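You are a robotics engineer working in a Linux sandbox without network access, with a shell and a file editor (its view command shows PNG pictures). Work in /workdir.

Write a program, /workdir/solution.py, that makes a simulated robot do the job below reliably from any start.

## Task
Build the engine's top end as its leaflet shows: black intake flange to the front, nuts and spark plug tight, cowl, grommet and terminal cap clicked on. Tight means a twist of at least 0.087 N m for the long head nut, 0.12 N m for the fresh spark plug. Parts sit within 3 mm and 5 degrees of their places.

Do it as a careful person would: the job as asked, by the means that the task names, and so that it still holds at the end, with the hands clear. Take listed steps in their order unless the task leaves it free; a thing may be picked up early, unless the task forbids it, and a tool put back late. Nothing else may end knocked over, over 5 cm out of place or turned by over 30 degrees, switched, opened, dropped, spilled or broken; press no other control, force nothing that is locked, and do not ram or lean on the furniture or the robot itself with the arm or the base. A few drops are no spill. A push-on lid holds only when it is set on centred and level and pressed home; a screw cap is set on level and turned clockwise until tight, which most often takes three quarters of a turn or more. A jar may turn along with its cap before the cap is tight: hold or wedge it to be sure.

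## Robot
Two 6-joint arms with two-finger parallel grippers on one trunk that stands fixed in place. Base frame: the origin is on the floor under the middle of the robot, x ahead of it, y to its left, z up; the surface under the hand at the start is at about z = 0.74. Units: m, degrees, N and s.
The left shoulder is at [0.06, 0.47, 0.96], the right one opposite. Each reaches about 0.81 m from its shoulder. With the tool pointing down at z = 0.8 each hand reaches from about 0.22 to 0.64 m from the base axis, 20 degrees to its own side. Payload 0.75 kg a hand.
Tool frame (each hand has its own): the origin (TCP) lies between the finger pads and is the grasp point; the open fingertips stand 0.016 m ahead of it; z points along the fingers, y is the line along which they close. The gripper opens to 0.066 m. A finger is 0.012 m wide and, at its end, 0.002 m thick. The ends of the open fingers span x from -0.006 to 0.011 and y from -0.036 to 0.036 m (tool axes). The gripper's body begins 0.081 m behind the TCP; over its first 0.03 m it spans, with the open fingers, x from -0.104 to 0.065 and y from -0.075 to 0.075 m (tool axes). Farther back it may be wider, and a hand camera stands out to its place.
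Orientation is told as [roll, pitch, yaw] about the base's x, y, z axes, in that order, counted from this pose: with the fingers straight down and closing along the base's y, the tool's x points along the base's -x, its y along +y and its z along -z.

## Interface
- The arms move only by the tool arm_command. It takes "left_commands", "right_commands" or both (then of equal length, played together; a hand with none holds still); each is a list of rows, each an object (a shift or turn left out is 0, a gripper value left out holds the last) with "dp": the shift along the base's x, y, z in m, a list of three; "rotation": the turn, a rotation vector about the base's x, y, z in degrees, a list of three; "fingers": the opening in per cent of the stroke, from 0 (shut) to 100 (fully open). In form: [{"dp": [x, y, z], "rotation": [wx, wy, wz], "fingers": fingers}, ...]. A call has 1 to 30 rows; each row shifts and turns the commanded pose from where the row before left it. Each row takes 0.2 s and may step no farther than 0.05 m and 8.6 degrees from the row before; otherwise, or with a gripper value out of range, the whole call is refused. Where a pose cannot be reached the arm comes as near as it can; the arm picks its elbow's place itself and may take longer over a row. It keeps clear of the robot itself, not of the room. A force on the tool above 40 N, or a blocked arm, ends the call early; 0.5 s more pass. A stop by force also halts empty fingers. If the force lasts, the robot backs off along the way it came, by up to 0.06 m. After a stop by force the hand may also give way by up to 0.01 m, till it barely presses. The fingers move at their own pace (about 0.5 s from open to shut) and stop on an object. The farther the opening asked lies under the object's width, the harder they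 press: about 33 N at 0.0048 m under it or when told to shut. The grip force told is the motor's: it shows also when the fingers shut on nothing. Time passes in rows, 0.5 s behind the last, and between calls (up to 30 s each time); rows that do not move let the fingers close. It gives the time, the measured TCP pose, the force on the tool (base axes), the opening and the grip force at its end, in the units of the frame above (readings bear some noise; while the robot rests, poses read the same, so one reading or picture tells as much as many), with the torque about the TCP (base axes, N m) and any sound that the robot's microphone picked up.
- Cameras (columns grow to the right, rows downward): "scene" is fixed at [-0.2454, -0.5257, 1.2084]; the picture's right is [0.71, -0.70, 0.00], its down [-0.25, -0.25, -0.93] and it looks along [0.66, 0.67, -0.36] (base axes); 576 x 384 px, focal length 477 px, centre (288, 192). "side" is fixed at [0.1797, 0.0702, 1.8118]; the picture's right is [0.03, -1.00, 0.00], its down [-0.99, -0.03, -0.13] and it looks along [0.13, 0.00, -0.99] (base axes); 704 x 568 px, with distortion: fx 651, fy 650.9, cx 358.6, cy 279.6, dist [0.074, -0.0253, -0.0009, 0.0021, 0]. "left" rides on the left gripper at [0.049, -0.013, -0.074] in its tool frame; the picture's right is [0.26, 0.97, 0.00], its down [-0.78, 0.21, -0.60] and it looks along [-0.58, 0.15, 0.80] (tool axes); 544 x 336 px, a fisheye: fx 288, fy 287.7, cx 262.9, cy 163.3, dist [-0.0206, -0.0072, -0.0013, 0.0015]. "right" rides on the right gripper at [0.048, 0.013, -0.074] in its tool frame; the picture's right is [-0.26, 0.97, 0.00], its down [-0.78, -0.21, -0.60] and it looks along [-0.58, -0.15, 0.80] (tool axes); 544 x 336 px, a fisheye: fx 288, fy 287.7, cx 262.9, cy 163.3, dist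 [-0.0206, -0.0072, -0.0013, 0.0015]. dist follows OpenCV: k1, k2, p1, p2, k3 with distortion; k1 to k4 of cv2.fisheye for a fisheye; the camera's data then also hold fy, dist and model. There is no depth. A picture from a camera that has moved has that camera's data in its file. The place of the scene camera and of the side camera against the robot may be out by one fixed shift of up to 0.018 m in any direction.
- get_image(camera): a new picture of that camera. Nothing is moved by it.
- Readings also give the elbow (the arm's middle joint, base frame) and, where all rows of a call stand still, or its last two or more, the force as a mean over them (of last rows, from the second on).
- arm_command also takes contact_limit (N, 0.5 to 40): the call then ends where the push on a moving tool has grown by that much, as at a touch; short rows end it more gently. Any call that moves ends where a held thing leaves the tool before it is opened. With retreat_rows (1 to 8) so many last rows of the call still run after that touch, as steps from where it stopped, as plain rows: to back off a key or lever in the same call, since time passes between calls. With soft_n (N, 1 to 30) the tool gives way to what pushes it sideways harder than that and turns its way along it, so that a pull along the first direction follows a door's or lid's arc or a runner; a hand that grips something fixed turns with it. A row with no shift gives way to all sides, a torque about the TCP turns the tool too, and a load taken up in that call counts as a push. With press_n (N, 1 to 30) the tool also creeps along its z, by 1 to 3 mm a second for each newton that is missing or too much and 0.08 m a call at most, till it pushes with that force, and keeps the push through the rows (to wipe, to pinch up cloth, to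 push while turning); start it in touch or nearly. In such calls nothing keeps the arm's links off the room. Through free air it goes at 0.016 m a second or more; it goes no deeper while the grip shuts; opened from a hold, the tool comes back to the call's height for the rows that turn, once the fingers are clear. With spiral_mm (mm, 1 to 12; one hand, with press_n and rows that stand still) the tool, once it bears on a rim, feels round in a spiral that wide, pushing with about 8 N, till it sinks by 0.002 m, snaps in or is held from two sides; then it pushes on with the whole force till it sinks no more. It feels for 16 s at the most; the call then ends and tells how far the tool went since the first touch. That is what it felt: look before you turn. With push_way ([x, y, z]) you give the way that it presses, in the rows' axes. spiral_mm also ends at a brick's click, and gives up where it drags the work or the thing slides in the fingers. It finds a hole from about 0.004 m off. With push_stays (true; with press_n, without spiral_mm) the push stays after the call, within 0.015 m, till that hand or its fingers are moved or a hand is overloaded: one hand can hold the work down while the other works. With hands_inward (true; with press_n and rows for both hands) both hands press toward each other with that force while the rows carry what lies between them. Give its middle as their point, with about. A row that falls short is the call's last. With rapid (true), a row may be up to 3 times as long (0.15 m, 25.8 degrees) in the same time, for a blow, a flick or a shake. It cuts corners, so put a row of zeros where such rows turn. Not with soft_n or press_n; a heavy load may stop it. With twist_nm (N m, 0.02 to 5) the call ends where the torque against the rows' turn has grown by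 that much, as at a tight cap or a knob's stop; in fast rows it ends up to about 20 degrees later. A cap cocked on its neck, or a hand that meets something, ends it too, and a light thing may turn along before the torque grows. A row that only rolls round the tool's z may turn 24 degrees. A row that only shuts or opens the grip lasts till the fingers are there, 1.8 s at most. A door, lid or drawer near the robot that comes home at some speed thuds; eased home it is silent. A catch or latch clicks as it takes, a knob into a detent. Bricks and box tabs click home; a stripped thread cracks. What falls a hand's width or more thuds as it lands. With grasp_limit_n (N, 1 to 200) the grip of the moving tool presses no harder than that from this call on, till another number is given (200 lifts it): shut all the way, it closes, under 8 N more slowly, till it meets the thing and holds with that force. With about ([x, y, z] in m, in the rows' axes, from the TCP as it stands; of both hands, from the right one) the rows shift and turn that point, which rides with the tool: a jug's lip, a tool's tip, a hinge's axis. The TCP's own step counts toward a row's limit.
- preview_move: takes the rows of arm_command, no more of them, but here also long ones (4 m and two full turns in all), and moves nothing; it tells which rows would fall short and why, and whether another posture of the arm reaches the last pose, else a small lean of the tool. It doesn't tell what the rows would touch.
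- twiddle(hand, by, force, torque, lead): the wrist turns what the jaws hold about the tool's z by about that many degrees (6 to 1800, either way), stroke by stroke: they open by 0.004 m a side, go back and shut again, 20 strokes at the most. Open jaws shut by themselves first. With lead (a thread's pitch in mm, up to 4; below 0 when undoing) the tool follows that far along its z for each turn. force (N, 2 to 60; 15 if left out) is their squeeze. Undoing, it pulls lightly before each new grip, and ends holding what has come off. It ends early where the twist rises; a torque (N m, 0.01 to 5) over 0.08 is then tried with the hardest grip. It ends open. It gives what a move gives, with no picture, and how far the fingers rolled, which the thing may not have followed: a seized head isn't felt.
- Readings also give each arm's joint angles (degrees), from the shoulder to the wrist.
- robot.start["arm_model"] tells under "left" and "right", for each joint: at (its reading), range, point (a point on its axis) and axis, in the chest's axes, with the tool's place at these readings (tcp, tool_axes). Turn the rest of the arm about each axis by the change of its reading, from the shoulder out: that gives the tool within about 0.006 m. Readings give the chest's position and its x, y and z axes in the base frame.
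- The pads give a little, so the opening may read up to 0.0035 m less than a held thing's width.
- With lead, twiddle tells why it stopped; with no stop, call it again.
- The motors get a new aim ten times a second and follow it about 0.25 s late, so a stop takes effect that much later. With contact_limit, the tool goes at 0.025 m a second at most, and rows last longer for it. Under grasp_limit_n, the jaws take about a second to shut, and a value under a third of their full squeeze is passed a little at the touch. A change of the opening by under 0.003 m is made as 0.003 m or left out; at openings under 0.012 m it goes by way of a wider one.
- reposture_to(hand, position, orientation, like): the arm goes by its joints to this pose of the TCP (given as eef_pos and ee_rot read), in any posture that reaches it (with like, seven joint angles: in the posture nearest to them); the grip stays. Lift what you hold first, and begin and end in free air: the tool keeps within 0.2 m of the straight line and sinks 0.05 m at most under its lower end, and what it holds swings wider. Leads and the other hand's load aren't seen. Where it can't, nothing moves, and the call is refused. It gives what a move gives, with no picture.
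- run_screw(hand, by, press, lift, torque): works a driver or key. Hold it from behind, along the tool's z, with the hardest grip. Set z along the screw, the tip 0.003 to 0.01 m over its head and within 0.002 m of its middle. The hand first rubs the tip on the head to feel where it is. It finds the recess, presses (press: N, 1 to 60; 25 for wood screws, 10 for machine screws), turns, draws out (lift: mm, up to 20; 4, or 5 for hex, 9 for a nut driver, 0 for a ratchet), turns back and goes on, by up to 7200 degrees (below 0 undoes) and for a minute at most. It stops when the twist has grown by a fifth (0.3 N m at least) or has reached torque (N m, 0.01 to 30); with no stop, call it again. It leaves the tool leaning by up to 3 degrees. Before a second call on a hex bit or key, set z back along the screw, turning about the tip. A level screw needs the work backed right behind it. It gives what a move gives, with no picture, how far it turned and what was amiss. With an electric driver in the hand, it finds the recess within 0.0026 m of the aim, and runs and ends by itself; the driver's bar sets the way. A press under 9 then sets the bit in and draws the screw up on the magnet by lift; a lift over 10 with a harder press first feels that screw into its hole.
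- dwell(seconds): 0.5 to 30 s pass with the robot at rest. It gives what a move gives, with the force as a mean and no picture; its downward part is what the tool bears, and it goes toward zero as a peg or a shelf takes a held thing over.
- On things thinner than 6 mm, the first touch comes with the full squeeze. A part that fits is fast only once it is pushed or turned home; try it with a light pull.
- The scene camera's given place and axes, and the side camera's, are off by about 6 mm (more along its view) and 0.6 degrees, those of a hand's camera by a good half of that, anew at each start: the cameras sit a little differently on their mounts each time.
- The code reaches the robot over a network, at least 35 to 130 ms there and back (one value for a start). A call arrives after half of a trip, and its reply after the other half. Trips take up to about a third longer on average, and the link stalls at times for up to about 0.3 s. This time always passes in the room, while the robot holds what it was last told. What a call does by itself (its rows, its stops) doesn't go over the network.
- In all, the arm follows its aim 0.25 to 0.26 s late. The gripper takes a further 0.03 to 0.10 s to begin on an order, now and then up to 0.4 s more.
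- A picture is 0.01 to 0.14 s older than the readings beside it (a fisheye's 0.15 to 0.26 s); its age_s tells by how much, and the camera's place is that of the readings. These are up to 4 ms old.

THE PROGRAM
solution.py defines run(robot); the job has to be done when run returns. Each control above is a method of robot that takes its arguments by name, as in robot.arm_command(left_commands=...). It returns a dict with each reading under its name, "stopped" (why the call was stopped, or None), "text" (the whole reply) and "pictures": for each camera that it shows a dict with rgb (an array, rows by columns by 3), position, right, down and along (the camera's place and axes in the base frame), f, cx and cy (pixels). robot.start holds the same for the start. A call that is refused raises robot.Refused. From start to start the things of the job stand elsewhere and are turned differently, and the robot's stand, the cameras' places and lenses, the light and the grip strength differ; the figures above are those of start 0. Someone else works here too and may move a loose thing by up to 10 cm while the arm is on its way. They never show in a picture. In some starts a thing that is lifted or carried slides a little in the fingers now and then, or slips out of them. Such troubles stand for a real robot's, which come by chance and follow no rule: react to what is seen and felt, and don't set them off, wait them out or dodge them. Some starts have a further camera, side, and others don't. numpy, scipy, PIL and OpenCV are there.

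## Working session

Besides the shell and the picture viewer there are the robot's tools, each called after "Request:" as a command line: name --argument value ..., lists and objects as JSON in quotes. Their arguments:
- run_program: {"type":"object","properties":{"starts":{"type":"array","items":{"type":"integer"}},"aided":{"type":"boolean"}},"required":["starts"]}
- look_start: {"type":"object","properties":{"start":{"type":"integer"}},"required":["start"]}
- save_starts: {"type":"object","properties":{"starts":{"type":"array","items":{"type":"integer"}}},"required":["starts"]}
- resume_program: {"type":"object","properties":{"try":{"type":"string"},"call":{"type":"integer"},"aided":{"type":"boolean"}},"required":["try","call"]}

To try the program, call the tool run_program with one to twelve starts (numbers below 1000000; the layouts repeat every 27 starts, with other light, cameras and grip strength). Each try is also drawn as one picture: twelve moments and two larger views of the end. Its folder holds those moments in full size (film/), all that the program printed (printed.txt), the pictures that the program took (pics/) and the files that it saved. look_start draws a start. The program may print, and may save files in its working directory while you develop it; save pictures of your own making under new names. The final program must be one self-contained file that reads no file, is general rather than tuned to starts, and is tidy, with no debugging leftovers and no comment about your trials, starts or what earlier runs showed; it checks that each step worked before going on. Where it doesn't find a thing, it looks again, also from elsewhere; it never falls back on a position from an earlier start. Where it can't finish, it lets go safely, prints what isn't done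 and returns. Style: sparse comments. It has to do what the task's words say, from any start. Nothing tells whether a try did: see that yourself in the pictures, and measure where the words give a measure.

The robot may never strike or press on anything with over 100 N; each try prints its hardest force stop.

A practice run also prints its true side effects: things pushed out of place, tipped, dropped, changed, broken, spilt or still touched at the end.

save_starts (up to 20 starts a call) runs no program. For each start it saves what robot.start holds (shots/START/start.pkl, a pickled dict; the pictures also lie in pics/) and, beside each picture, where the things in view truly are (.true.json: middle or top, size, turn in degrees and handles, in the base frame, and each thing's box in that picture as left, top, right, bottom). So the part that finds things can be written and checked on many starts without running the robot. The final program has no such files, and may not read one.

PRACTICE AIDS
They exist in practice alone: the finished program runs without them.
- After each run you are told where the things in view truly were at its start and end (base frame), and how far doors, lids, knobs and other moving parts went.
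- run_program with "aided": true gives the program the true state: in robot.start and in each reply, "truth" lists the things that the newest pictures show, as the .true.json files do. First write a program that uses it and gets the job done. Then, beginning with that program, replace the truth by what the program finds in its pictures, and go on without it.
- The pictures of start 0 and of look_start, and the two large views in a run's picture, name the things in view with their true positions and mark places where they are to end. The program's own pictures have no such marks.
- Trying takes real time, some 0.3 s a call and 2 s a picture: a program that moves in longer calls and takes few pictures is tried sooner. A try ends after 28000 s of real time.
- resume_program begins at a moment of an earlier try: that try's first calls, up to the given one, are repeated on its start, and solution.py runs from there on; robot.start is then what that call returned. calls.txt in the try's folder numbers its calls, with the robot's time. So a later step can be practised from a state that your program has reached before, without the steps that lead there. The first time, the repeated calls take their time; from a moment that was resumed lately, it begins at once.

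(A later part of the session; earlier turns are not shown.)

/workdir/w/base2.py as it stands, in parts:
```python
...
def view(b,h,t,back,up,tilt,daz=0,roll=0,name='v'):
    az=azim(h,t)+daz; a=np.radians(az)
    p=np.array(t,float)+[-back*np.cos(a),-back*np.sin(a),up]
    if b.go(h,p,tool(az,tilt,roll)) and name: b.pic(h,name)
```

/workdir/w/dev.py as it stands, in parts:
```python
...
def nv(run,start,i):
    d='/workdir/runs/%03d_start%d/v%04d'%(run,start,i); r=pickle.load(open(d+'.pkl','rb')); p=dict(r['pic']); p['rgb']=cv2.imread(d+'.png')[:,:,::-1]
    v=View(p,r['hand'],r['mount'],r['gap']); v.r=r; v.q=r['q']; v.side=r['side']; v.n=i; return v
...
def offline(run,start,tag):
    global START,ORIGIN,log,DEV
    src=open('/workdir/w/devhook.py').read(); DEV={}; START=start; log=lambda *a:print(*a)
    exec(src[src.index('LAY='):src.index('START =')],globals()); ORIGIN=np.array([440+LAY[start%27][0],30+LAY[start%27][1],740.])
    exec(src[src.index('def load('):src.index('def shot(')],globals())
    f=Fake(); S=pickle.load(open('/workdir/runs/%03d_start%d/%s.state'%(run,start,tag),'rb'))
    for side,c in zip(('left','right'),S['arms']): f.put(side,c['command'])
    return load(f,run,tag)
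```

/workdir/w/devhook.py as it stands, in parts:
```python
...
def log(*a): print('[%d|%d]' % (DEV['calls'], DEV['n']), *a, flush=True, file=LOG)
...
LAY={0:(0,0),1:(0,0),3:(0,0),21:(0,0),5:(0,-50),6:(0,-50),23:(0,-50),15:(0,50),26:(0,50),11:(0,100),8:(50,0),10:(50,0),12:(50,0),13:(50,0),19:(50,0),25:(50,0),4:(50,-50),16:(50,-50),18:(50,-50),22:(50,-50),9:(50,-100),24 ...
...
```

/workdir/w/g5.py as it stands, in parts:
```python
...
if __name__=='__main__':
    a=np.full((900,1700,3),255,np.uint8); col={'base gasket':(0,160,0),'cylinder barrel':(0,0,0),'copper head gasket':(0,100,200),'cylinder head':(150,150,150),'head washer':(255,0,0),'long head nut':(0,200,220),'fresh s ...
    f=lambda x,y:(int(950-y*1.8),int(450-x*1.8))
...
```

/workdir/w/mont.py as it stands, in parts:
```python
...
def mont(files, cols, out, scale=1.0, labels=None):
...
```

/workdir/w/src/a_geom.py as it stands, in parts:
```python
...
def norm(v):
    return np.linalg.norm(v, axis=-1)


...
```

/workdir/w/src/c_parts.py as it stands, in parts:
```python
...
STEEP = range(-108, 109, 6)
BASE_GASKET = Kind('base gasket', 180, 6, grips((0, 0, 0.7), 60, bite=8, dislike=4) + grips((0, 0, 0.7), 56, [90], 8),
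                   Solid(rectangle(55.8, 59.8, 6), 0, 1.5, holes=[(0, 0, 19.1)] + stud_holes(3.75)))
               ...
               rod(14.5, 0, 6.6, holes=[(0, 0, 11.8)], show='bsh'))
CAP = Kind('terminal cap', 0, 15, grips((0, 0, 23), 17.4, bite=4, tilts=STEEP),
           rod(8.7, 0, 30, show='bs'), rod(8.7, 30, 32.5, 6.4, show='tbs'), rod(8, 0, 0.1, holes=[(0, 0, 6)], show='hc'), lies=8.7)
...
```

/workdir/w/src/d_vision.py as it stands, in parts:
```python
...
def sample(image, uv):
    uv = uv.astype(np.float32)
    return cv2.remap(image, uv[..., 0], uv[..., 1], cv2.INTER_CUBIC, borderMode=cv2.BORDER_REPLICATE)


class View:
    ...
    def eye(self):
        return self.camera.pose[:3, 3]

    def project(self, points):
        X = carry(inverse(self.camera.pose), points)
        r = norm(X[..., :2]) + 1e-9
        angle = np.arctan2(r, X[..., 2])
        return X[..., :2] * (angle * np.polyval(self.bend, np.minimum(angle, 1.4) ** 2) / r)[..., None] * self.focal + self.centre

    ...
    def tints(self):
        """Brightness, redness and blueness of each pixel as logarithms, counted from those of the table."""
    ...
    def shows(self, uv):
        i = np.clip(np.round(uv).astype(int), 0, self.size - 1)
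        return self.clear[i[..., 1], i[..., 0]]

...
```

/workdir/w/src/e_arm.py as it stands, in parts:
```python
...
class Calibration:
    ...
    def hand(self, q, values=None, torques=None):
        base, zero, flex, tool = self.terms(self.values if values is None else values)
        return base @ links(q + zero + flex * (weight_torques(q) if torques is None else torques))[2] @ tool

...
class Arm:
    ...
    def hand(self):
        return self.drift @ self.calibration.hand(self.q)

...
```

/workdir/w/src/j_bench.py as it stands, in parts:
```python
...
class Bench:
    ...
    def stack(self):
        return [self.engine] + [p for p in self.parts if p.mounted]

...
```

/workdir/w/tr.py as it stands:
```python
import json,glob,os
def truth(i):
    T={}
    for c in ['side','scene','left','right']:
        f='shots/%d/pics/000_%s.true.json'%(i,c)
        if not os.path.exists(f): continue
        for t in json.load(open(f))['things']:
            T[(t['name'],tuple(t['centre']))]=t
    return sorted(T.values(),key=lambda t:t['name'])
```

View /workdir/start0/pics/000_side.png

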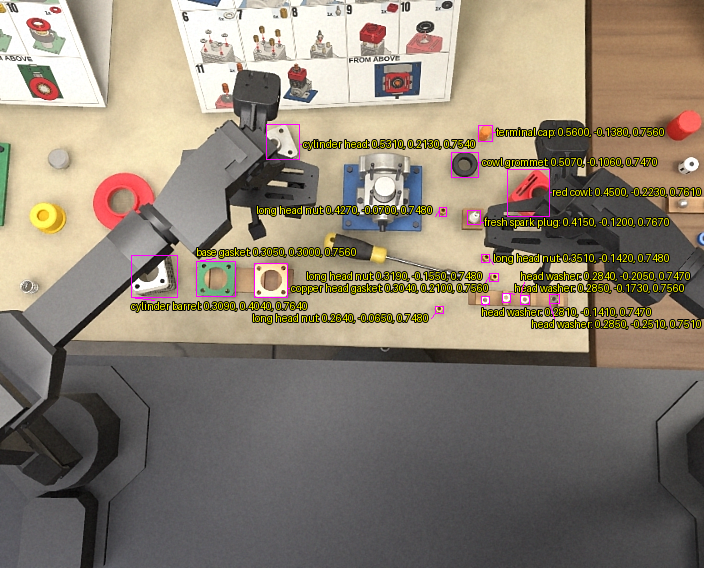

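```bash
cd /workdir; cat > w/t9.py <<'E'
import sys; sys.path.insert(0,'w')
import tr, numpy as np
src=open('w/devhook.py').read(); exec(src[src.index('LAY='):src.index('START =')])
ab={'base gasket':'BG','cylinder barrel':'Ba','copper head gasket':'CG','cylinder head':'He','head washer':'w','long head nut':'n','fresh spark plug':'Pl','red cowl':'Co','cowl grommet':'Gr','terminal cap':'Ca'}
for i in range(27):
    O=np.array([440+LAY[i][0],30+LAY[i][1],740.]); s=''
    for t in tr.truth(i):
        p=np.array(t['centre'])*1e3-O; n=ab.get(t['name'],t['name']); tl=t.get('tilt',0)
        s+=' %s(%d,%d'%(n,p[0],p[1])+(',z%d'%p[2] if n in('w','BG','CG','Pl') else '')+(',t%d'%tl if tl else '')+(',y%d'%t['yaw'] if n in('Ba','BG','CG') else '')+')'
    print(i,LAY[i],s)
E
python w/t9.py
```

```text
0 (0, 0)  BG(-135,270,z16,y-90) CG(-136,180,z16,y-88) Gr(67,-136) Ba(-131,374,y-166) He(91,183) Pl(-25,-150,z27) w(-159,-171,z7) w(-155,-203,z16) w(-156,-235,z7) w(-155,-281,z11,t43) n(-13,-100) n(-176,-95) n(-89,-172) n(-121,-185) Co(10,-253) Ca(120,-168)
1 (0, 0)  BG(-135,270,z16,y-90) CG(-135,180,z16,y-90) Gr(60,-110) Ba(-33,138,y163) He(-22,255) Pl(-25,-150,z27) w(-155,-159,z16) w(-158,-218,z7) w(-155,-247,z16) w(-155,-291,z16) n(-74,-90,t90) n(-99,-131) n(-91,-213) n(-86,-303,t90) Co(-7,-224) Ca(23,-292)
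2 (100, -50)  BG(-130,261,z15,t14,y-93) CG(-137,181,z16,y-89) Gr(56,-165) Ba(90,128,y-116) He(9,280) Pl(-25,-150,z27) w(-155,-159,z16) w(-155,-203,z16) w(-152,-235,z7) w(-155,-291,z16) n(-64,-85,t90) n(18,-108,t90) n(-99,-139) n(-9,-302,t90) Co(-34,-228) Ca(120,-183,t90)
3 (0, 0)  BG(-135,270,z16,y-90) CG(-135,180,z16,y-90) Gr(97,-93) Ba(-32,109,y-94) He(64,301) Pl(-25,-150,z27) w(-155,-159,z16) w(-155,-203,z16) w(-156,-260,z7) w(-155,-291,z16) n(-71,-170) n(-91,-212,t90) n(-16,-208) n(-215,-171) Co(5,-278) Ca(190,-178,t90)
4 (50, -50)  BG(-135,270,z16,y-90) CG(-135,180,z16,y-90) Gr(119,-42) Ba(-2,168,y98) He(-6,285) Pl(-25,-150,z27) w(-155,-159,z16) w(-155,-203,z16) w(-155,-247,z16) w(-155,-291,z16) n(28,-100,t90) n(22,-175) n(-196,-241) n(-207,-184) Co(0,-265) Ca(81,-273)
5 (0, -50)  BG(-135,270,z16,y-90) CG(-135,180,z16,y-90) Gr(108,-97) Ba(-17,136,y26) He(73,257) Pl(-25,-179,z9,t90) w(-155,-159,z16) w(-155,-203,z16) w(-155,-247,z16) w(-155,-291,z16) n(-76,-170) n(-66,-87) n(-167,-115) n(-92,-234,t90) Co(-5,-279) Ca(45,-181,t90)
6 (0, -50)  BG(-134,277,z16,y-88) CG(-135,180,z16,y-90) Gr(87,-150) Ba(94,285,y-66) He(-16,309) Pl(-25,-150,z27) w(-155,-159,z16) w(-152,-190,z7) w(-154,-232,z7) w(-155,-276,z7) n(-207,-41) n(-109,-150) n(-75,-159) n(-105,-270,t90) Co(-24,-250) Ca(113,-244)
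7 (100, -100)  BG(-137,266,z16,y-94) CG(-135,180,z16,y-90) Gr(91,-113) Ba(56,131,y-140) He(10,289) Pl(-25,-150,z27) w(-155,-159,z16) w(-158,-217,z7) w(-157,-256,z12,t47) w(-155,-291,z16) n(-91,-145,t90) n(-196,-140) n(-101,-218) n(-64,-188) Co(4,-244) Ca(132,-216)
8 (50, 0)  BG(-135,270,z16,y-90) CG(-135,180,z16,y-90) Gr(37,-155) Ba(-20,159,y-116) He(175,181) Pl(-50,-132,z9,t90) w(-161,-172,z7) w(-155,-203,z16) w(-155,-247,z16) w(-151,-278,z7) n(-74,-42) n(-105,-235) n(-119,-282,t90) n(-111,-160) Co(-23,-262) Ca(90,-147)
9 (50, -100)  BG(-135,270,z16,y-90) CG(-134,183,z16,y-86) Gr(89,-97) Ba(-44,213,y-70) He(-159,362) Pl(-25,-150,z27) w(-155,-159,z16) w(-155,-203,z16) w(-158,-258,z10,t31) w(-155,-291,z16) n(-14,-99) n(-210,-165) n(-204,-206,t90) n(-44,-206,t90) Co(-5,-284) Ca(214,-198,t90)
10 (50, 0)  BG(-135,270,z16,y-90) CG(-135,180,z16,y-90) Gr(37,-133) Ba(-32,176,y29) He(147,284) Pl(-25,-150,z27) w(-154,-159,z16) w(-161,-191,z7) w(-155,-247,z16) w(-155,-291,z16) n(-86,-46,t90) n(-108,-197,t90) n(-202,-239) n(-59,-305) Co(-27,-237) Ca(68,-214)
11 (0, 100)  BG(-137,272,z16,y-89) CG(-135,180,z16,y-90) Gr(102,-57) Ba(7,186,y-131) He(47,291) Pl(-25,-150,z27) w(-155,-159,z16) w(-154,-190,z7) w(-155,-247,z16) w(-155,-291,z16) n(-71,-79,t90) n(-88,-220) n(-106,-163,t90) n(23,-163) Co(4,-257) Ca(81,-169)
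12 (50, 0)  BG(-135,270,z16,y-90) CG(-135,180,z16,y-90) Gr(75,-113) Ba(-44,290,y69) He(-13,155) Pl(-25,-150,z27) w(-155,-159,z16) w(-157,-216,z7) w(-155,-247,z16) w(-155,-291,z16) n(-75,-72,t90) n(-131,-117) n(-192,-174) n(-89,-270,t90) Co(-22,-267) Ca(139,-188)
13 (50, 0)  BG(-135,270,z16,y-90) CG(-135,185,z16,y-91) Gr(128,-172) Ba(-20,160,y45) He(-53,285) Pl(-25,-150,z27) w(-155,-159,z16) w(-155,-203,z16) w(-153,-259,z7) w(-155,-291,z16) n(-8,-104) n(-90,-159,t90) n(-207,-174) n(1,-192) Co(-13,-266) Ca(100,-275,t90)
14 (100, 50)  BG(-136,265,z16,y-92) CG(-138,182,z16,y-93) Gr(69,-136) Ba(-18,205,y-35) He(88,265) Pl(-25,-150,z27) w(-155,-159,z16) w(-155,-203,z16) w(-153,-234,z7) w(-155,-291,z16) n(-201,-64) n(-194,-165,t90) n(-92,-194) n(-102,-259) Co(0,-252) Ca(81,-223)
15 (0, 50)  BG(-135,270,z16,y-90) CG(-135,180,z16,y-90) Gr(118,-43) Ba(37,137,y108) He(-15,263) Pl(-25,-150,z27) w(-155,-159,z16) w(-158,-215,z7) w(-155,-247,z16) w(-155,-291,z16) n(-34,-97,t90) n(-82,-196) n(-193,-167,t90) n(7,-187) Co(10,-253) Ca(65,-165)
16 (50, -50)  BG(-135,270,z16,y-90) CG(-137,185,z16,y-89) Gr(95,-152) Ba(-36,197,y-46) He(-99,42) Pl(-25,-150,z27) w(-155,-159,z16) w(-155,-203,z16) w(-155,-247,z16) w(-152,-277,z7) n(-87,-213) n(-52,-194,t90) n(-105,-245,t90) n(-101,-300,t90) Co(-19,-280) Ca(41,-145)
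17 (150, 0)  BG(-135,270,z16,y-90) CG(-135,180,z16,y-90) Gr(51,-177) Ba(86,180,y133) He(-27,274) Pl(-34,-179,z9,t90) w(-155,-159,z16) w(-156,-190,z7) w(-155,-247,z16) w(-155,-291,z16) n(-5,-103,t90) n(-193,-153) n(-114,-157) n(-75,-237) Co(18,-276) Ca(91,-229,t90)
18 (50, -50)  BG(-136,264,z16,y-82) CG(-131,177,z16,y-89) Gr(114,-100) Ba(-92,-10,y33) He(69,243) Pl(-25,-150,z27) w(-162,-159,z16) w(-155,-203,z16) w(-154,-247,z16) w(-155,-291,z16) n(-42,-102) n(-79,-205,t90) n(3,-118) n(-66,-300) Co(22,-249) Ca(50,-114,t90)
19 (50, 0)  BG(-135,270,z16,y-90) CG(-135,180,z16,y-90) Gr(48,-164) Ba(51,133,y-130) He(-16,233) Pl(-25,-150,z27) w(-155,-159,z16) w(-159,-191,z7) w(-155,-247,z16) w(-155,-291,z16) n(-74,-175) n(-58,-91) n(-212,-143) n(-96,-243) Co(-15,-277) Ca(79,-282)
20 (100, 0)  BG(-135,270,z16,y-90) CG(-135,180,z16,y-90) Gr(131,-169) Ba(90,142,y-150) He(-16,165) Pl(-25,-150,z27) w(-155,-159,z16) w(-155,-203,z16) w(-154,-234,z7) w(-155,-291,z16) n(-44,-94,t90) n(-115,-216,t90) n(-104,-181) n(-189,-192) Co(-31,-221) Ca(43,-178)
21 (0, 0)  BG(-138,275,z16,y-82) CG(-132,178,z16,y-89) Gr(125,-146) Ba(63,115,y-128) He(37,310) Pl(-25,-150,z27) w(-155,-159,z16) w(-155,-212,z11,t46) w(-155,-247,z16) w(-155,-291,z16) n(39,-131) n(-93,-179) n(-197,-201,t90) n(-208,-165) Co(0,-280) Ca(64,-244)
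22 (50, -50)  BG(-136,272,z16,y-90) CG(-135,180,z16,y-90) Gr(76,-177) Ba(-86,-58,y86) He(43,324) Pl(-25,-150,z27) w(-155,-159,z16) w(-151,-217,z7) w(-155,-247,z16) w(-155,-291,z16) n(-26,-95) n(-113,-188,t90) n(-212,-164) n(-112,-268) Co(-29,-248) Ca(205,-212)
23 (0, -50)  BG(-135,270,z16,y-90) CG(-131,178,z16,y-91) Gr(120,-175) Ba(-31,125,y36) He(87,314) Pl(-25,-150,z27) w(-155,-159,z16) w(-155,-203,z16) w(-154,-260,z7) w(-155,-291,z16) n(32,-149) n(-183,-112,t90) n(11,-310) n(-209,-179) Co(-14,-231) Ca(69,-238,t90)
24 (50, 100)  BG(-133,273,z16,y-87) CG(-135,180,z16,y-90) Gr(114,-135) Ba(59,136,y98) He(25,260) Pl(-25,-150,z27) w(-161,-159,z16) w(-150,-212,z11,t46) w(-152,-259,z7) w(-155,-291,z16) n(-81,-137,t90) n(16,-108) n(-199,-231) n(-111,-283) Co(-33,-278) Ca(43,-151,t90)
25 (50, 0)  BG(-135,270,z16,y-90) CG(-135,175,z16,y-95) Gr(34,-109) Ba(-90,-57,y107) He(-50,251) Pl(-57,-169,z9,t90) w(-155,-159,z16) w(-160,-189,z7) w(-155,-247,z16) w(-155,-291,z16) n(10,-193) n(-116,-141) n(-201,-234) n(-117,-187) Co(12,-268) Ca(91,-135)
26 (0, 50)  BG(-135,270,z16,y-90) CG(-135,180,z16,y-90) Gr(139,-154) Ba(-10,107,y55) He(-38,303) Pl(-25,-150,z27) w(-155,-159,z16) w(-155,-203,z16) w(-159,-259,z7) w(-155,-291,z16) n(-74,-162) n(-47,-97) n(-115,-232) n(-194,-285) Co(-17,-271) Ca(60,-211,t90)
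```

```bash
cd /workdir; cat >> w/dev.py <<'E'
SURV={s:(34 if s<=116 else 35 if s in(118,119,120,121,123,125) else 36) for s in range(108,135)}
def survey(start):
    run=SURV[start]; out=[]
    for l in open('/workdir/runs/%03d_start%d/log.txt'%(run,start)):
        if ' survey ' in l and 'SAVED' not in l:
            a,b=l.split()[2:4]; out+=[nv(run,start,i) for i in range(int(a),int(b))]
    b=offline(run,start,'survey')
    for v in out: v.arm=getattr(b.rig,v.side); v.hand.local=v.arm.calibration.hand(v.q)
    return b,out
E
cat > w/u1.py <<'E'
exec(open('w/dev.py').read())
ims=[]
for s in map(int,sys.argv[1:]):
    b,V=survey(s); x,y=np.meshgrid(np.arange(260,-260,-1.),np.arange(440,-380,-1.),indexing='ij'); P=np.stack([x,y,0*x+5],-1)
    best=np.full(x.shape,1e9); M=np.zeros(x.shape+(3,),np.uint8)
    for v in V:
        uv=v.project(P); d=np.where(v.shows(uv),norm(P[...,:2]-v.eye[:2]),1e9); m=d<best; best[m]=d[m]; M[m]=sample(v.rgb,uv)[m]
    ims.append(M[:,:,::-1].copy())
mont(ims,2,'w/m.png',.95,sys.argv[1:])
E
python w/u1.py 110 116 121 126 129 133
```

```text
(no output)
```

View /workdir/w/m.png

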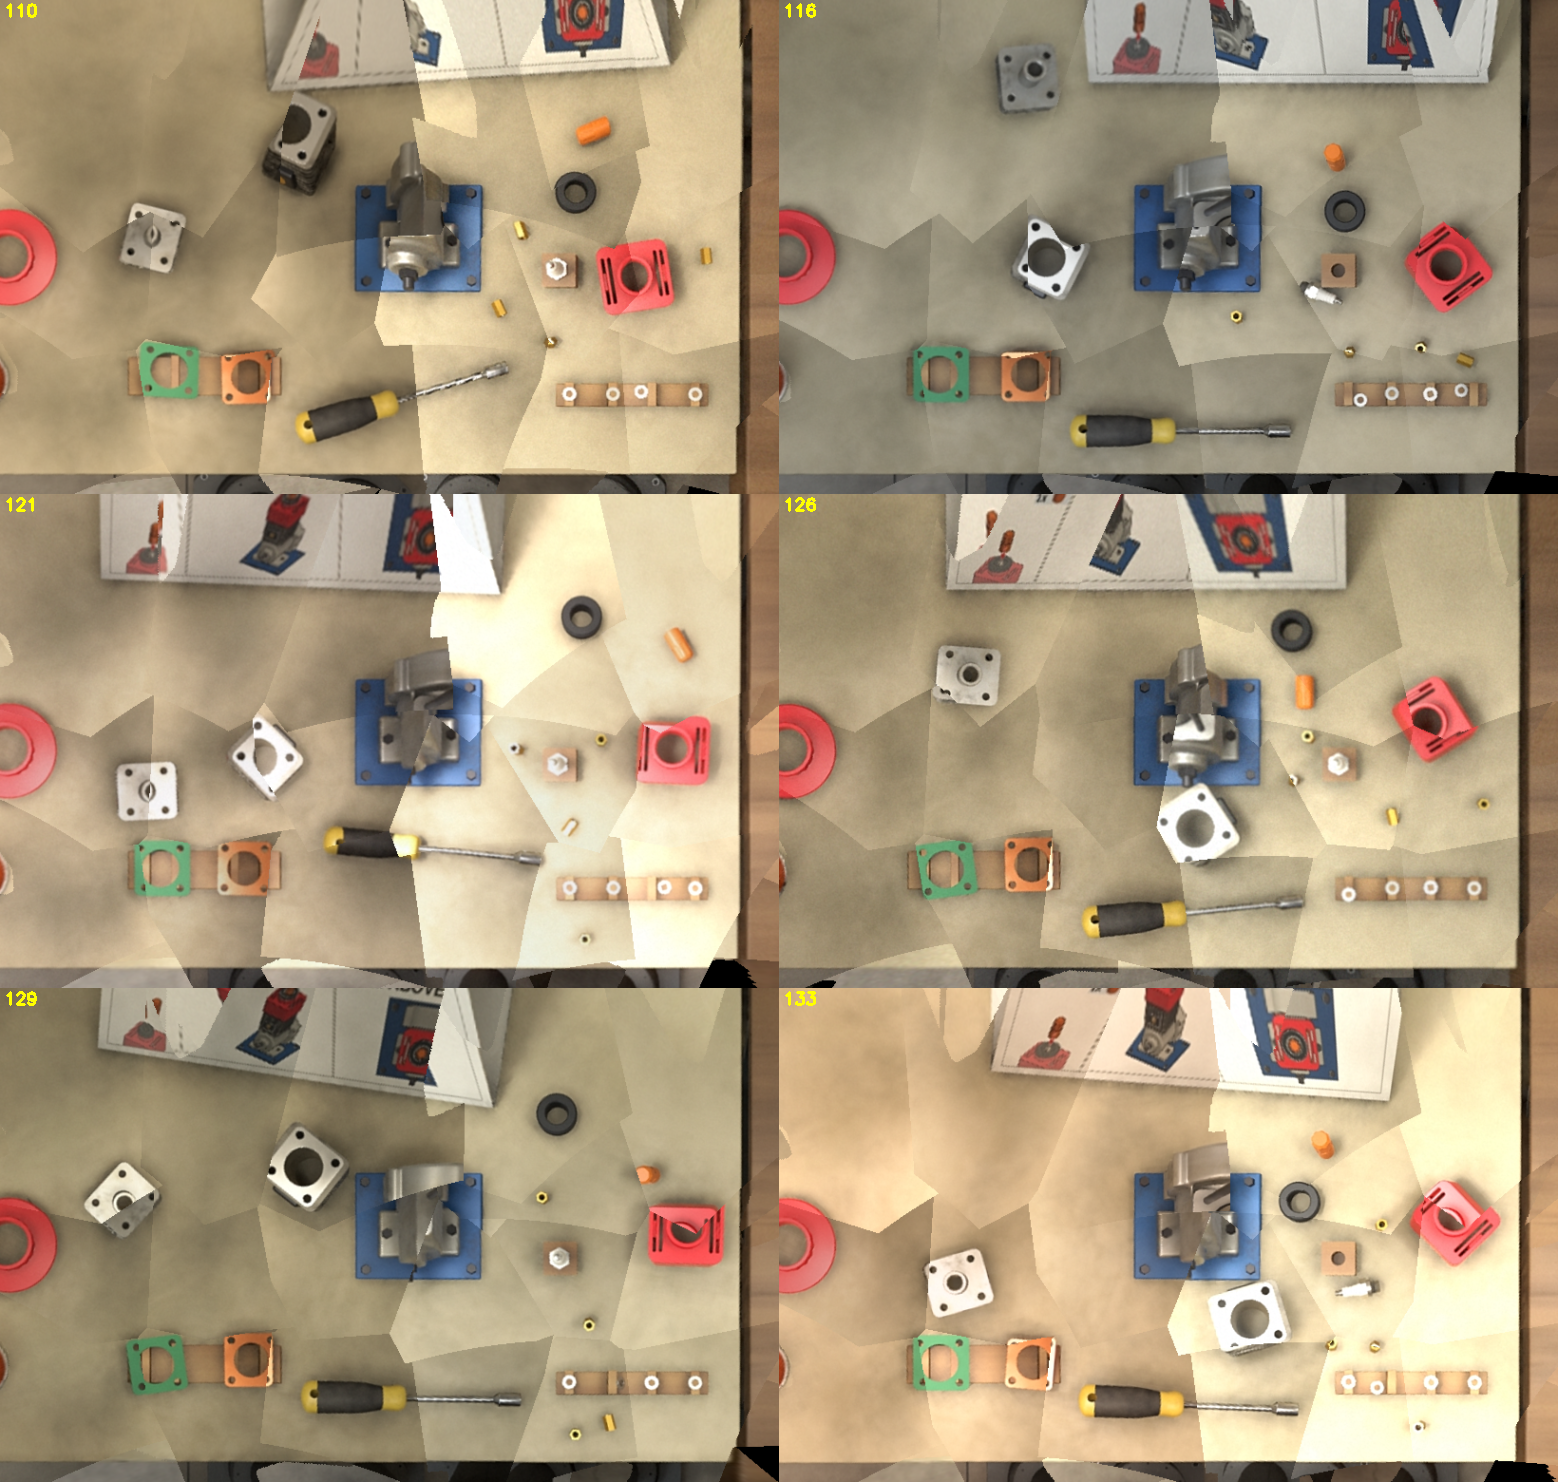

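```bash
cd /workdir; cat > w/u2.py <<'E'
exec(open('w/dev.py').read())
def bare_table(view):
    tone=cv2.GaussianBlur(view.tone,(0,0),0.9)
    strength=norm(np.concatenate([cv2.Sobel(tone,-1,1,0),cv2.Sobel(tone,-1,0,1)],-1))/8
    light,red,blue=np.moveaxis(view.tints(),-1,0)
    smooth=(strength<max(2.2,3.5*np.median(strength[view.clear])))&view.clear&(np.abs(red)<0.2)&(np.abs(blue)<0.25)&(light>-0.9)
    smooth=cv2.morphologyEx(smooth.astype(np.uint8),cv2.MORPH_OPEN,np.ones((5,5),np.uint8))
    count,labels,stats,_=cv2.connectedComponentsWithStats(smooth,connectivity=4)
    area=stats[:,4]; hue=np.bincount(labels.ravel(),(blue-red).ravel())/np.maximum(area,1)
    good=(area>1200)&(np.abs(hue)<0.14); good[0]=False
    return good[labels],np.median(strength[view.clear])
ims=[]
for s,i in ((116,2),(116,7),(121,15),(121,10),(133,12),(110,13),(126,9),(129,16),(133,1)):
    b,V=survey(s); v=V[i]; m,g=bare_table(v); a=v.rgb[:,:,::-1].copy(); a[m]=a[m]*[1,.6,.6]; ims.append(a[::-1,::-1].copy()); print(g)
mont(ims,3,'w/m.png',.9)
E
python w/u2.py
```

```text
0.78385437
0.94127166
1.0672308
1.0946751
1.1788688
1.6568403
1.6618264
1.1098156
1.1541486
```

View /workdir/w/m.png

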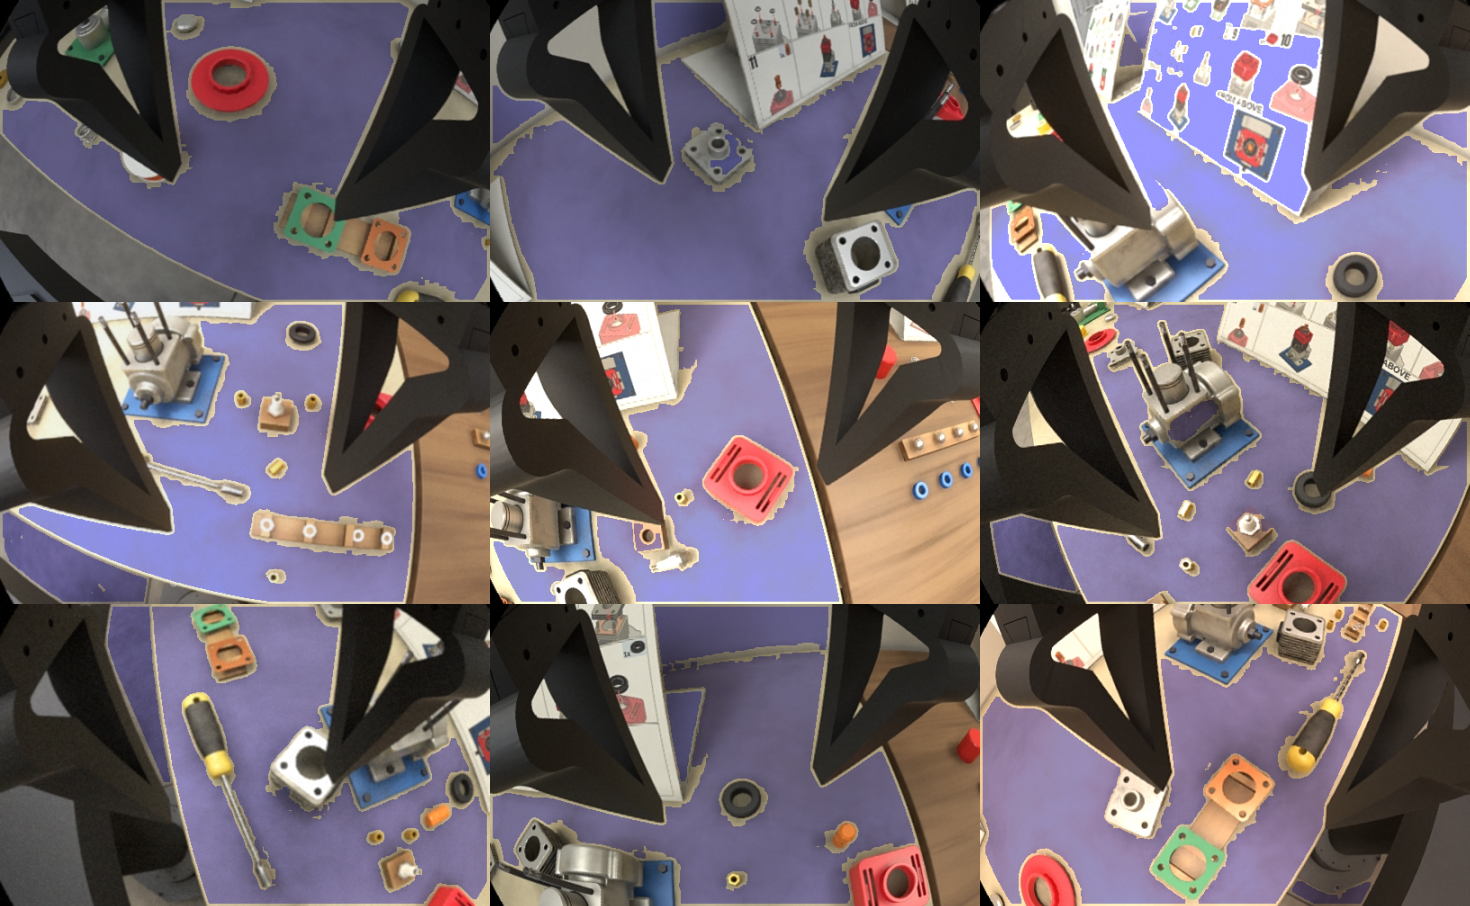

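```bash
cd /workdir; cat > w/u3.py <<'E'
exec(open('w/dev.py').read())
def bare_table(view):
    tone=cv2.GaussianBlur(view.tone,(0,0),0.9)
    strength=norm(np.concatenate([cv2.Sobel(tone,-1,1,0),cv2.Sobel(tone,-1,0,1)],-1))/8
    light,red,blue=np.moveaxis(view.tints(),-1,0)
    smooth=(strength<max(2.2,3.0*np.median(strength[view.clear])))&view.clear&(np.abs(red)<0.2)&(np.abs(blue)<0.25)&(light>-0.9)
    smooth=cv2.morphologyEx(smooth.astype(np.uint8),cv2.MORPH_OPEN,np.ones((5,5),np.uint8))
    count,labels,stats,_=cv2.connectedComponentsWithStats(smooth,connectivity=4)
    area=stats[:,4]; hue=np.bincount(labels.ravel(),(blue-red).ravel())/np.maximum(area,1)
    good=(area>1500)&(np.abs(hue)<0.12); good[0]=False
    return cv2.dilate(good[labels].astype(np.uint8),np.ones((3,3),np.uint8))>0
ims=[]
LEV=np.array([3,10,18,27,38,52,70])
for s in map(int,sys.argv[1:]):
    b,V=survey(s); t=time.time(); x,y=np.meshgrid(np.arange(300,-280,-2.),np.arange(460,-400,-2.),indexing='ij')
    P=np.stack([np.stack([x,y,0*x+z],-1) for z in LEV]); seen=np.zeros(P.shape[:-1]); bare=seen.copy()
    for v in V:
        m=bare_table(v); near=norm(P[0,...,:2]-v.eye[:2])<330
        uv=v.project(P[:,near]); i=np.clip(np.round(uv).astype(int),0,v.size-1); w=(250/norm(P[:,near]-v.eye))**2
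        seen[:,near]+=w*v.clear[i[...,1],i[...,0]]; bare[:,near]+=w*m[i[...,1],i[...,0]]
    solid=np.cumprod(bare<=0.3*seen,0); h=np.r_[0,LEV[1:],80][solid.sum(0)]
    a=cv2.applyColorMap((h*3).astype(np.uint8),cv2.COLORMAP_JET); a[seen[0]==0]=0; print(time.time()-t)
    ims.append(a)
mont(ims,3,'w/m.png',1.2,sys.argv[1:])
E
python w/u3.py 110 116 121 126 129 133 117 130 111
```

```text
1.7445225715637207
1.633699893951416
1.6874232292175293
1.6360723972320557
1.639327049255371
1.5867414474487305
1.6327919960021973
1.541269063949585
1.6683645248413086
```

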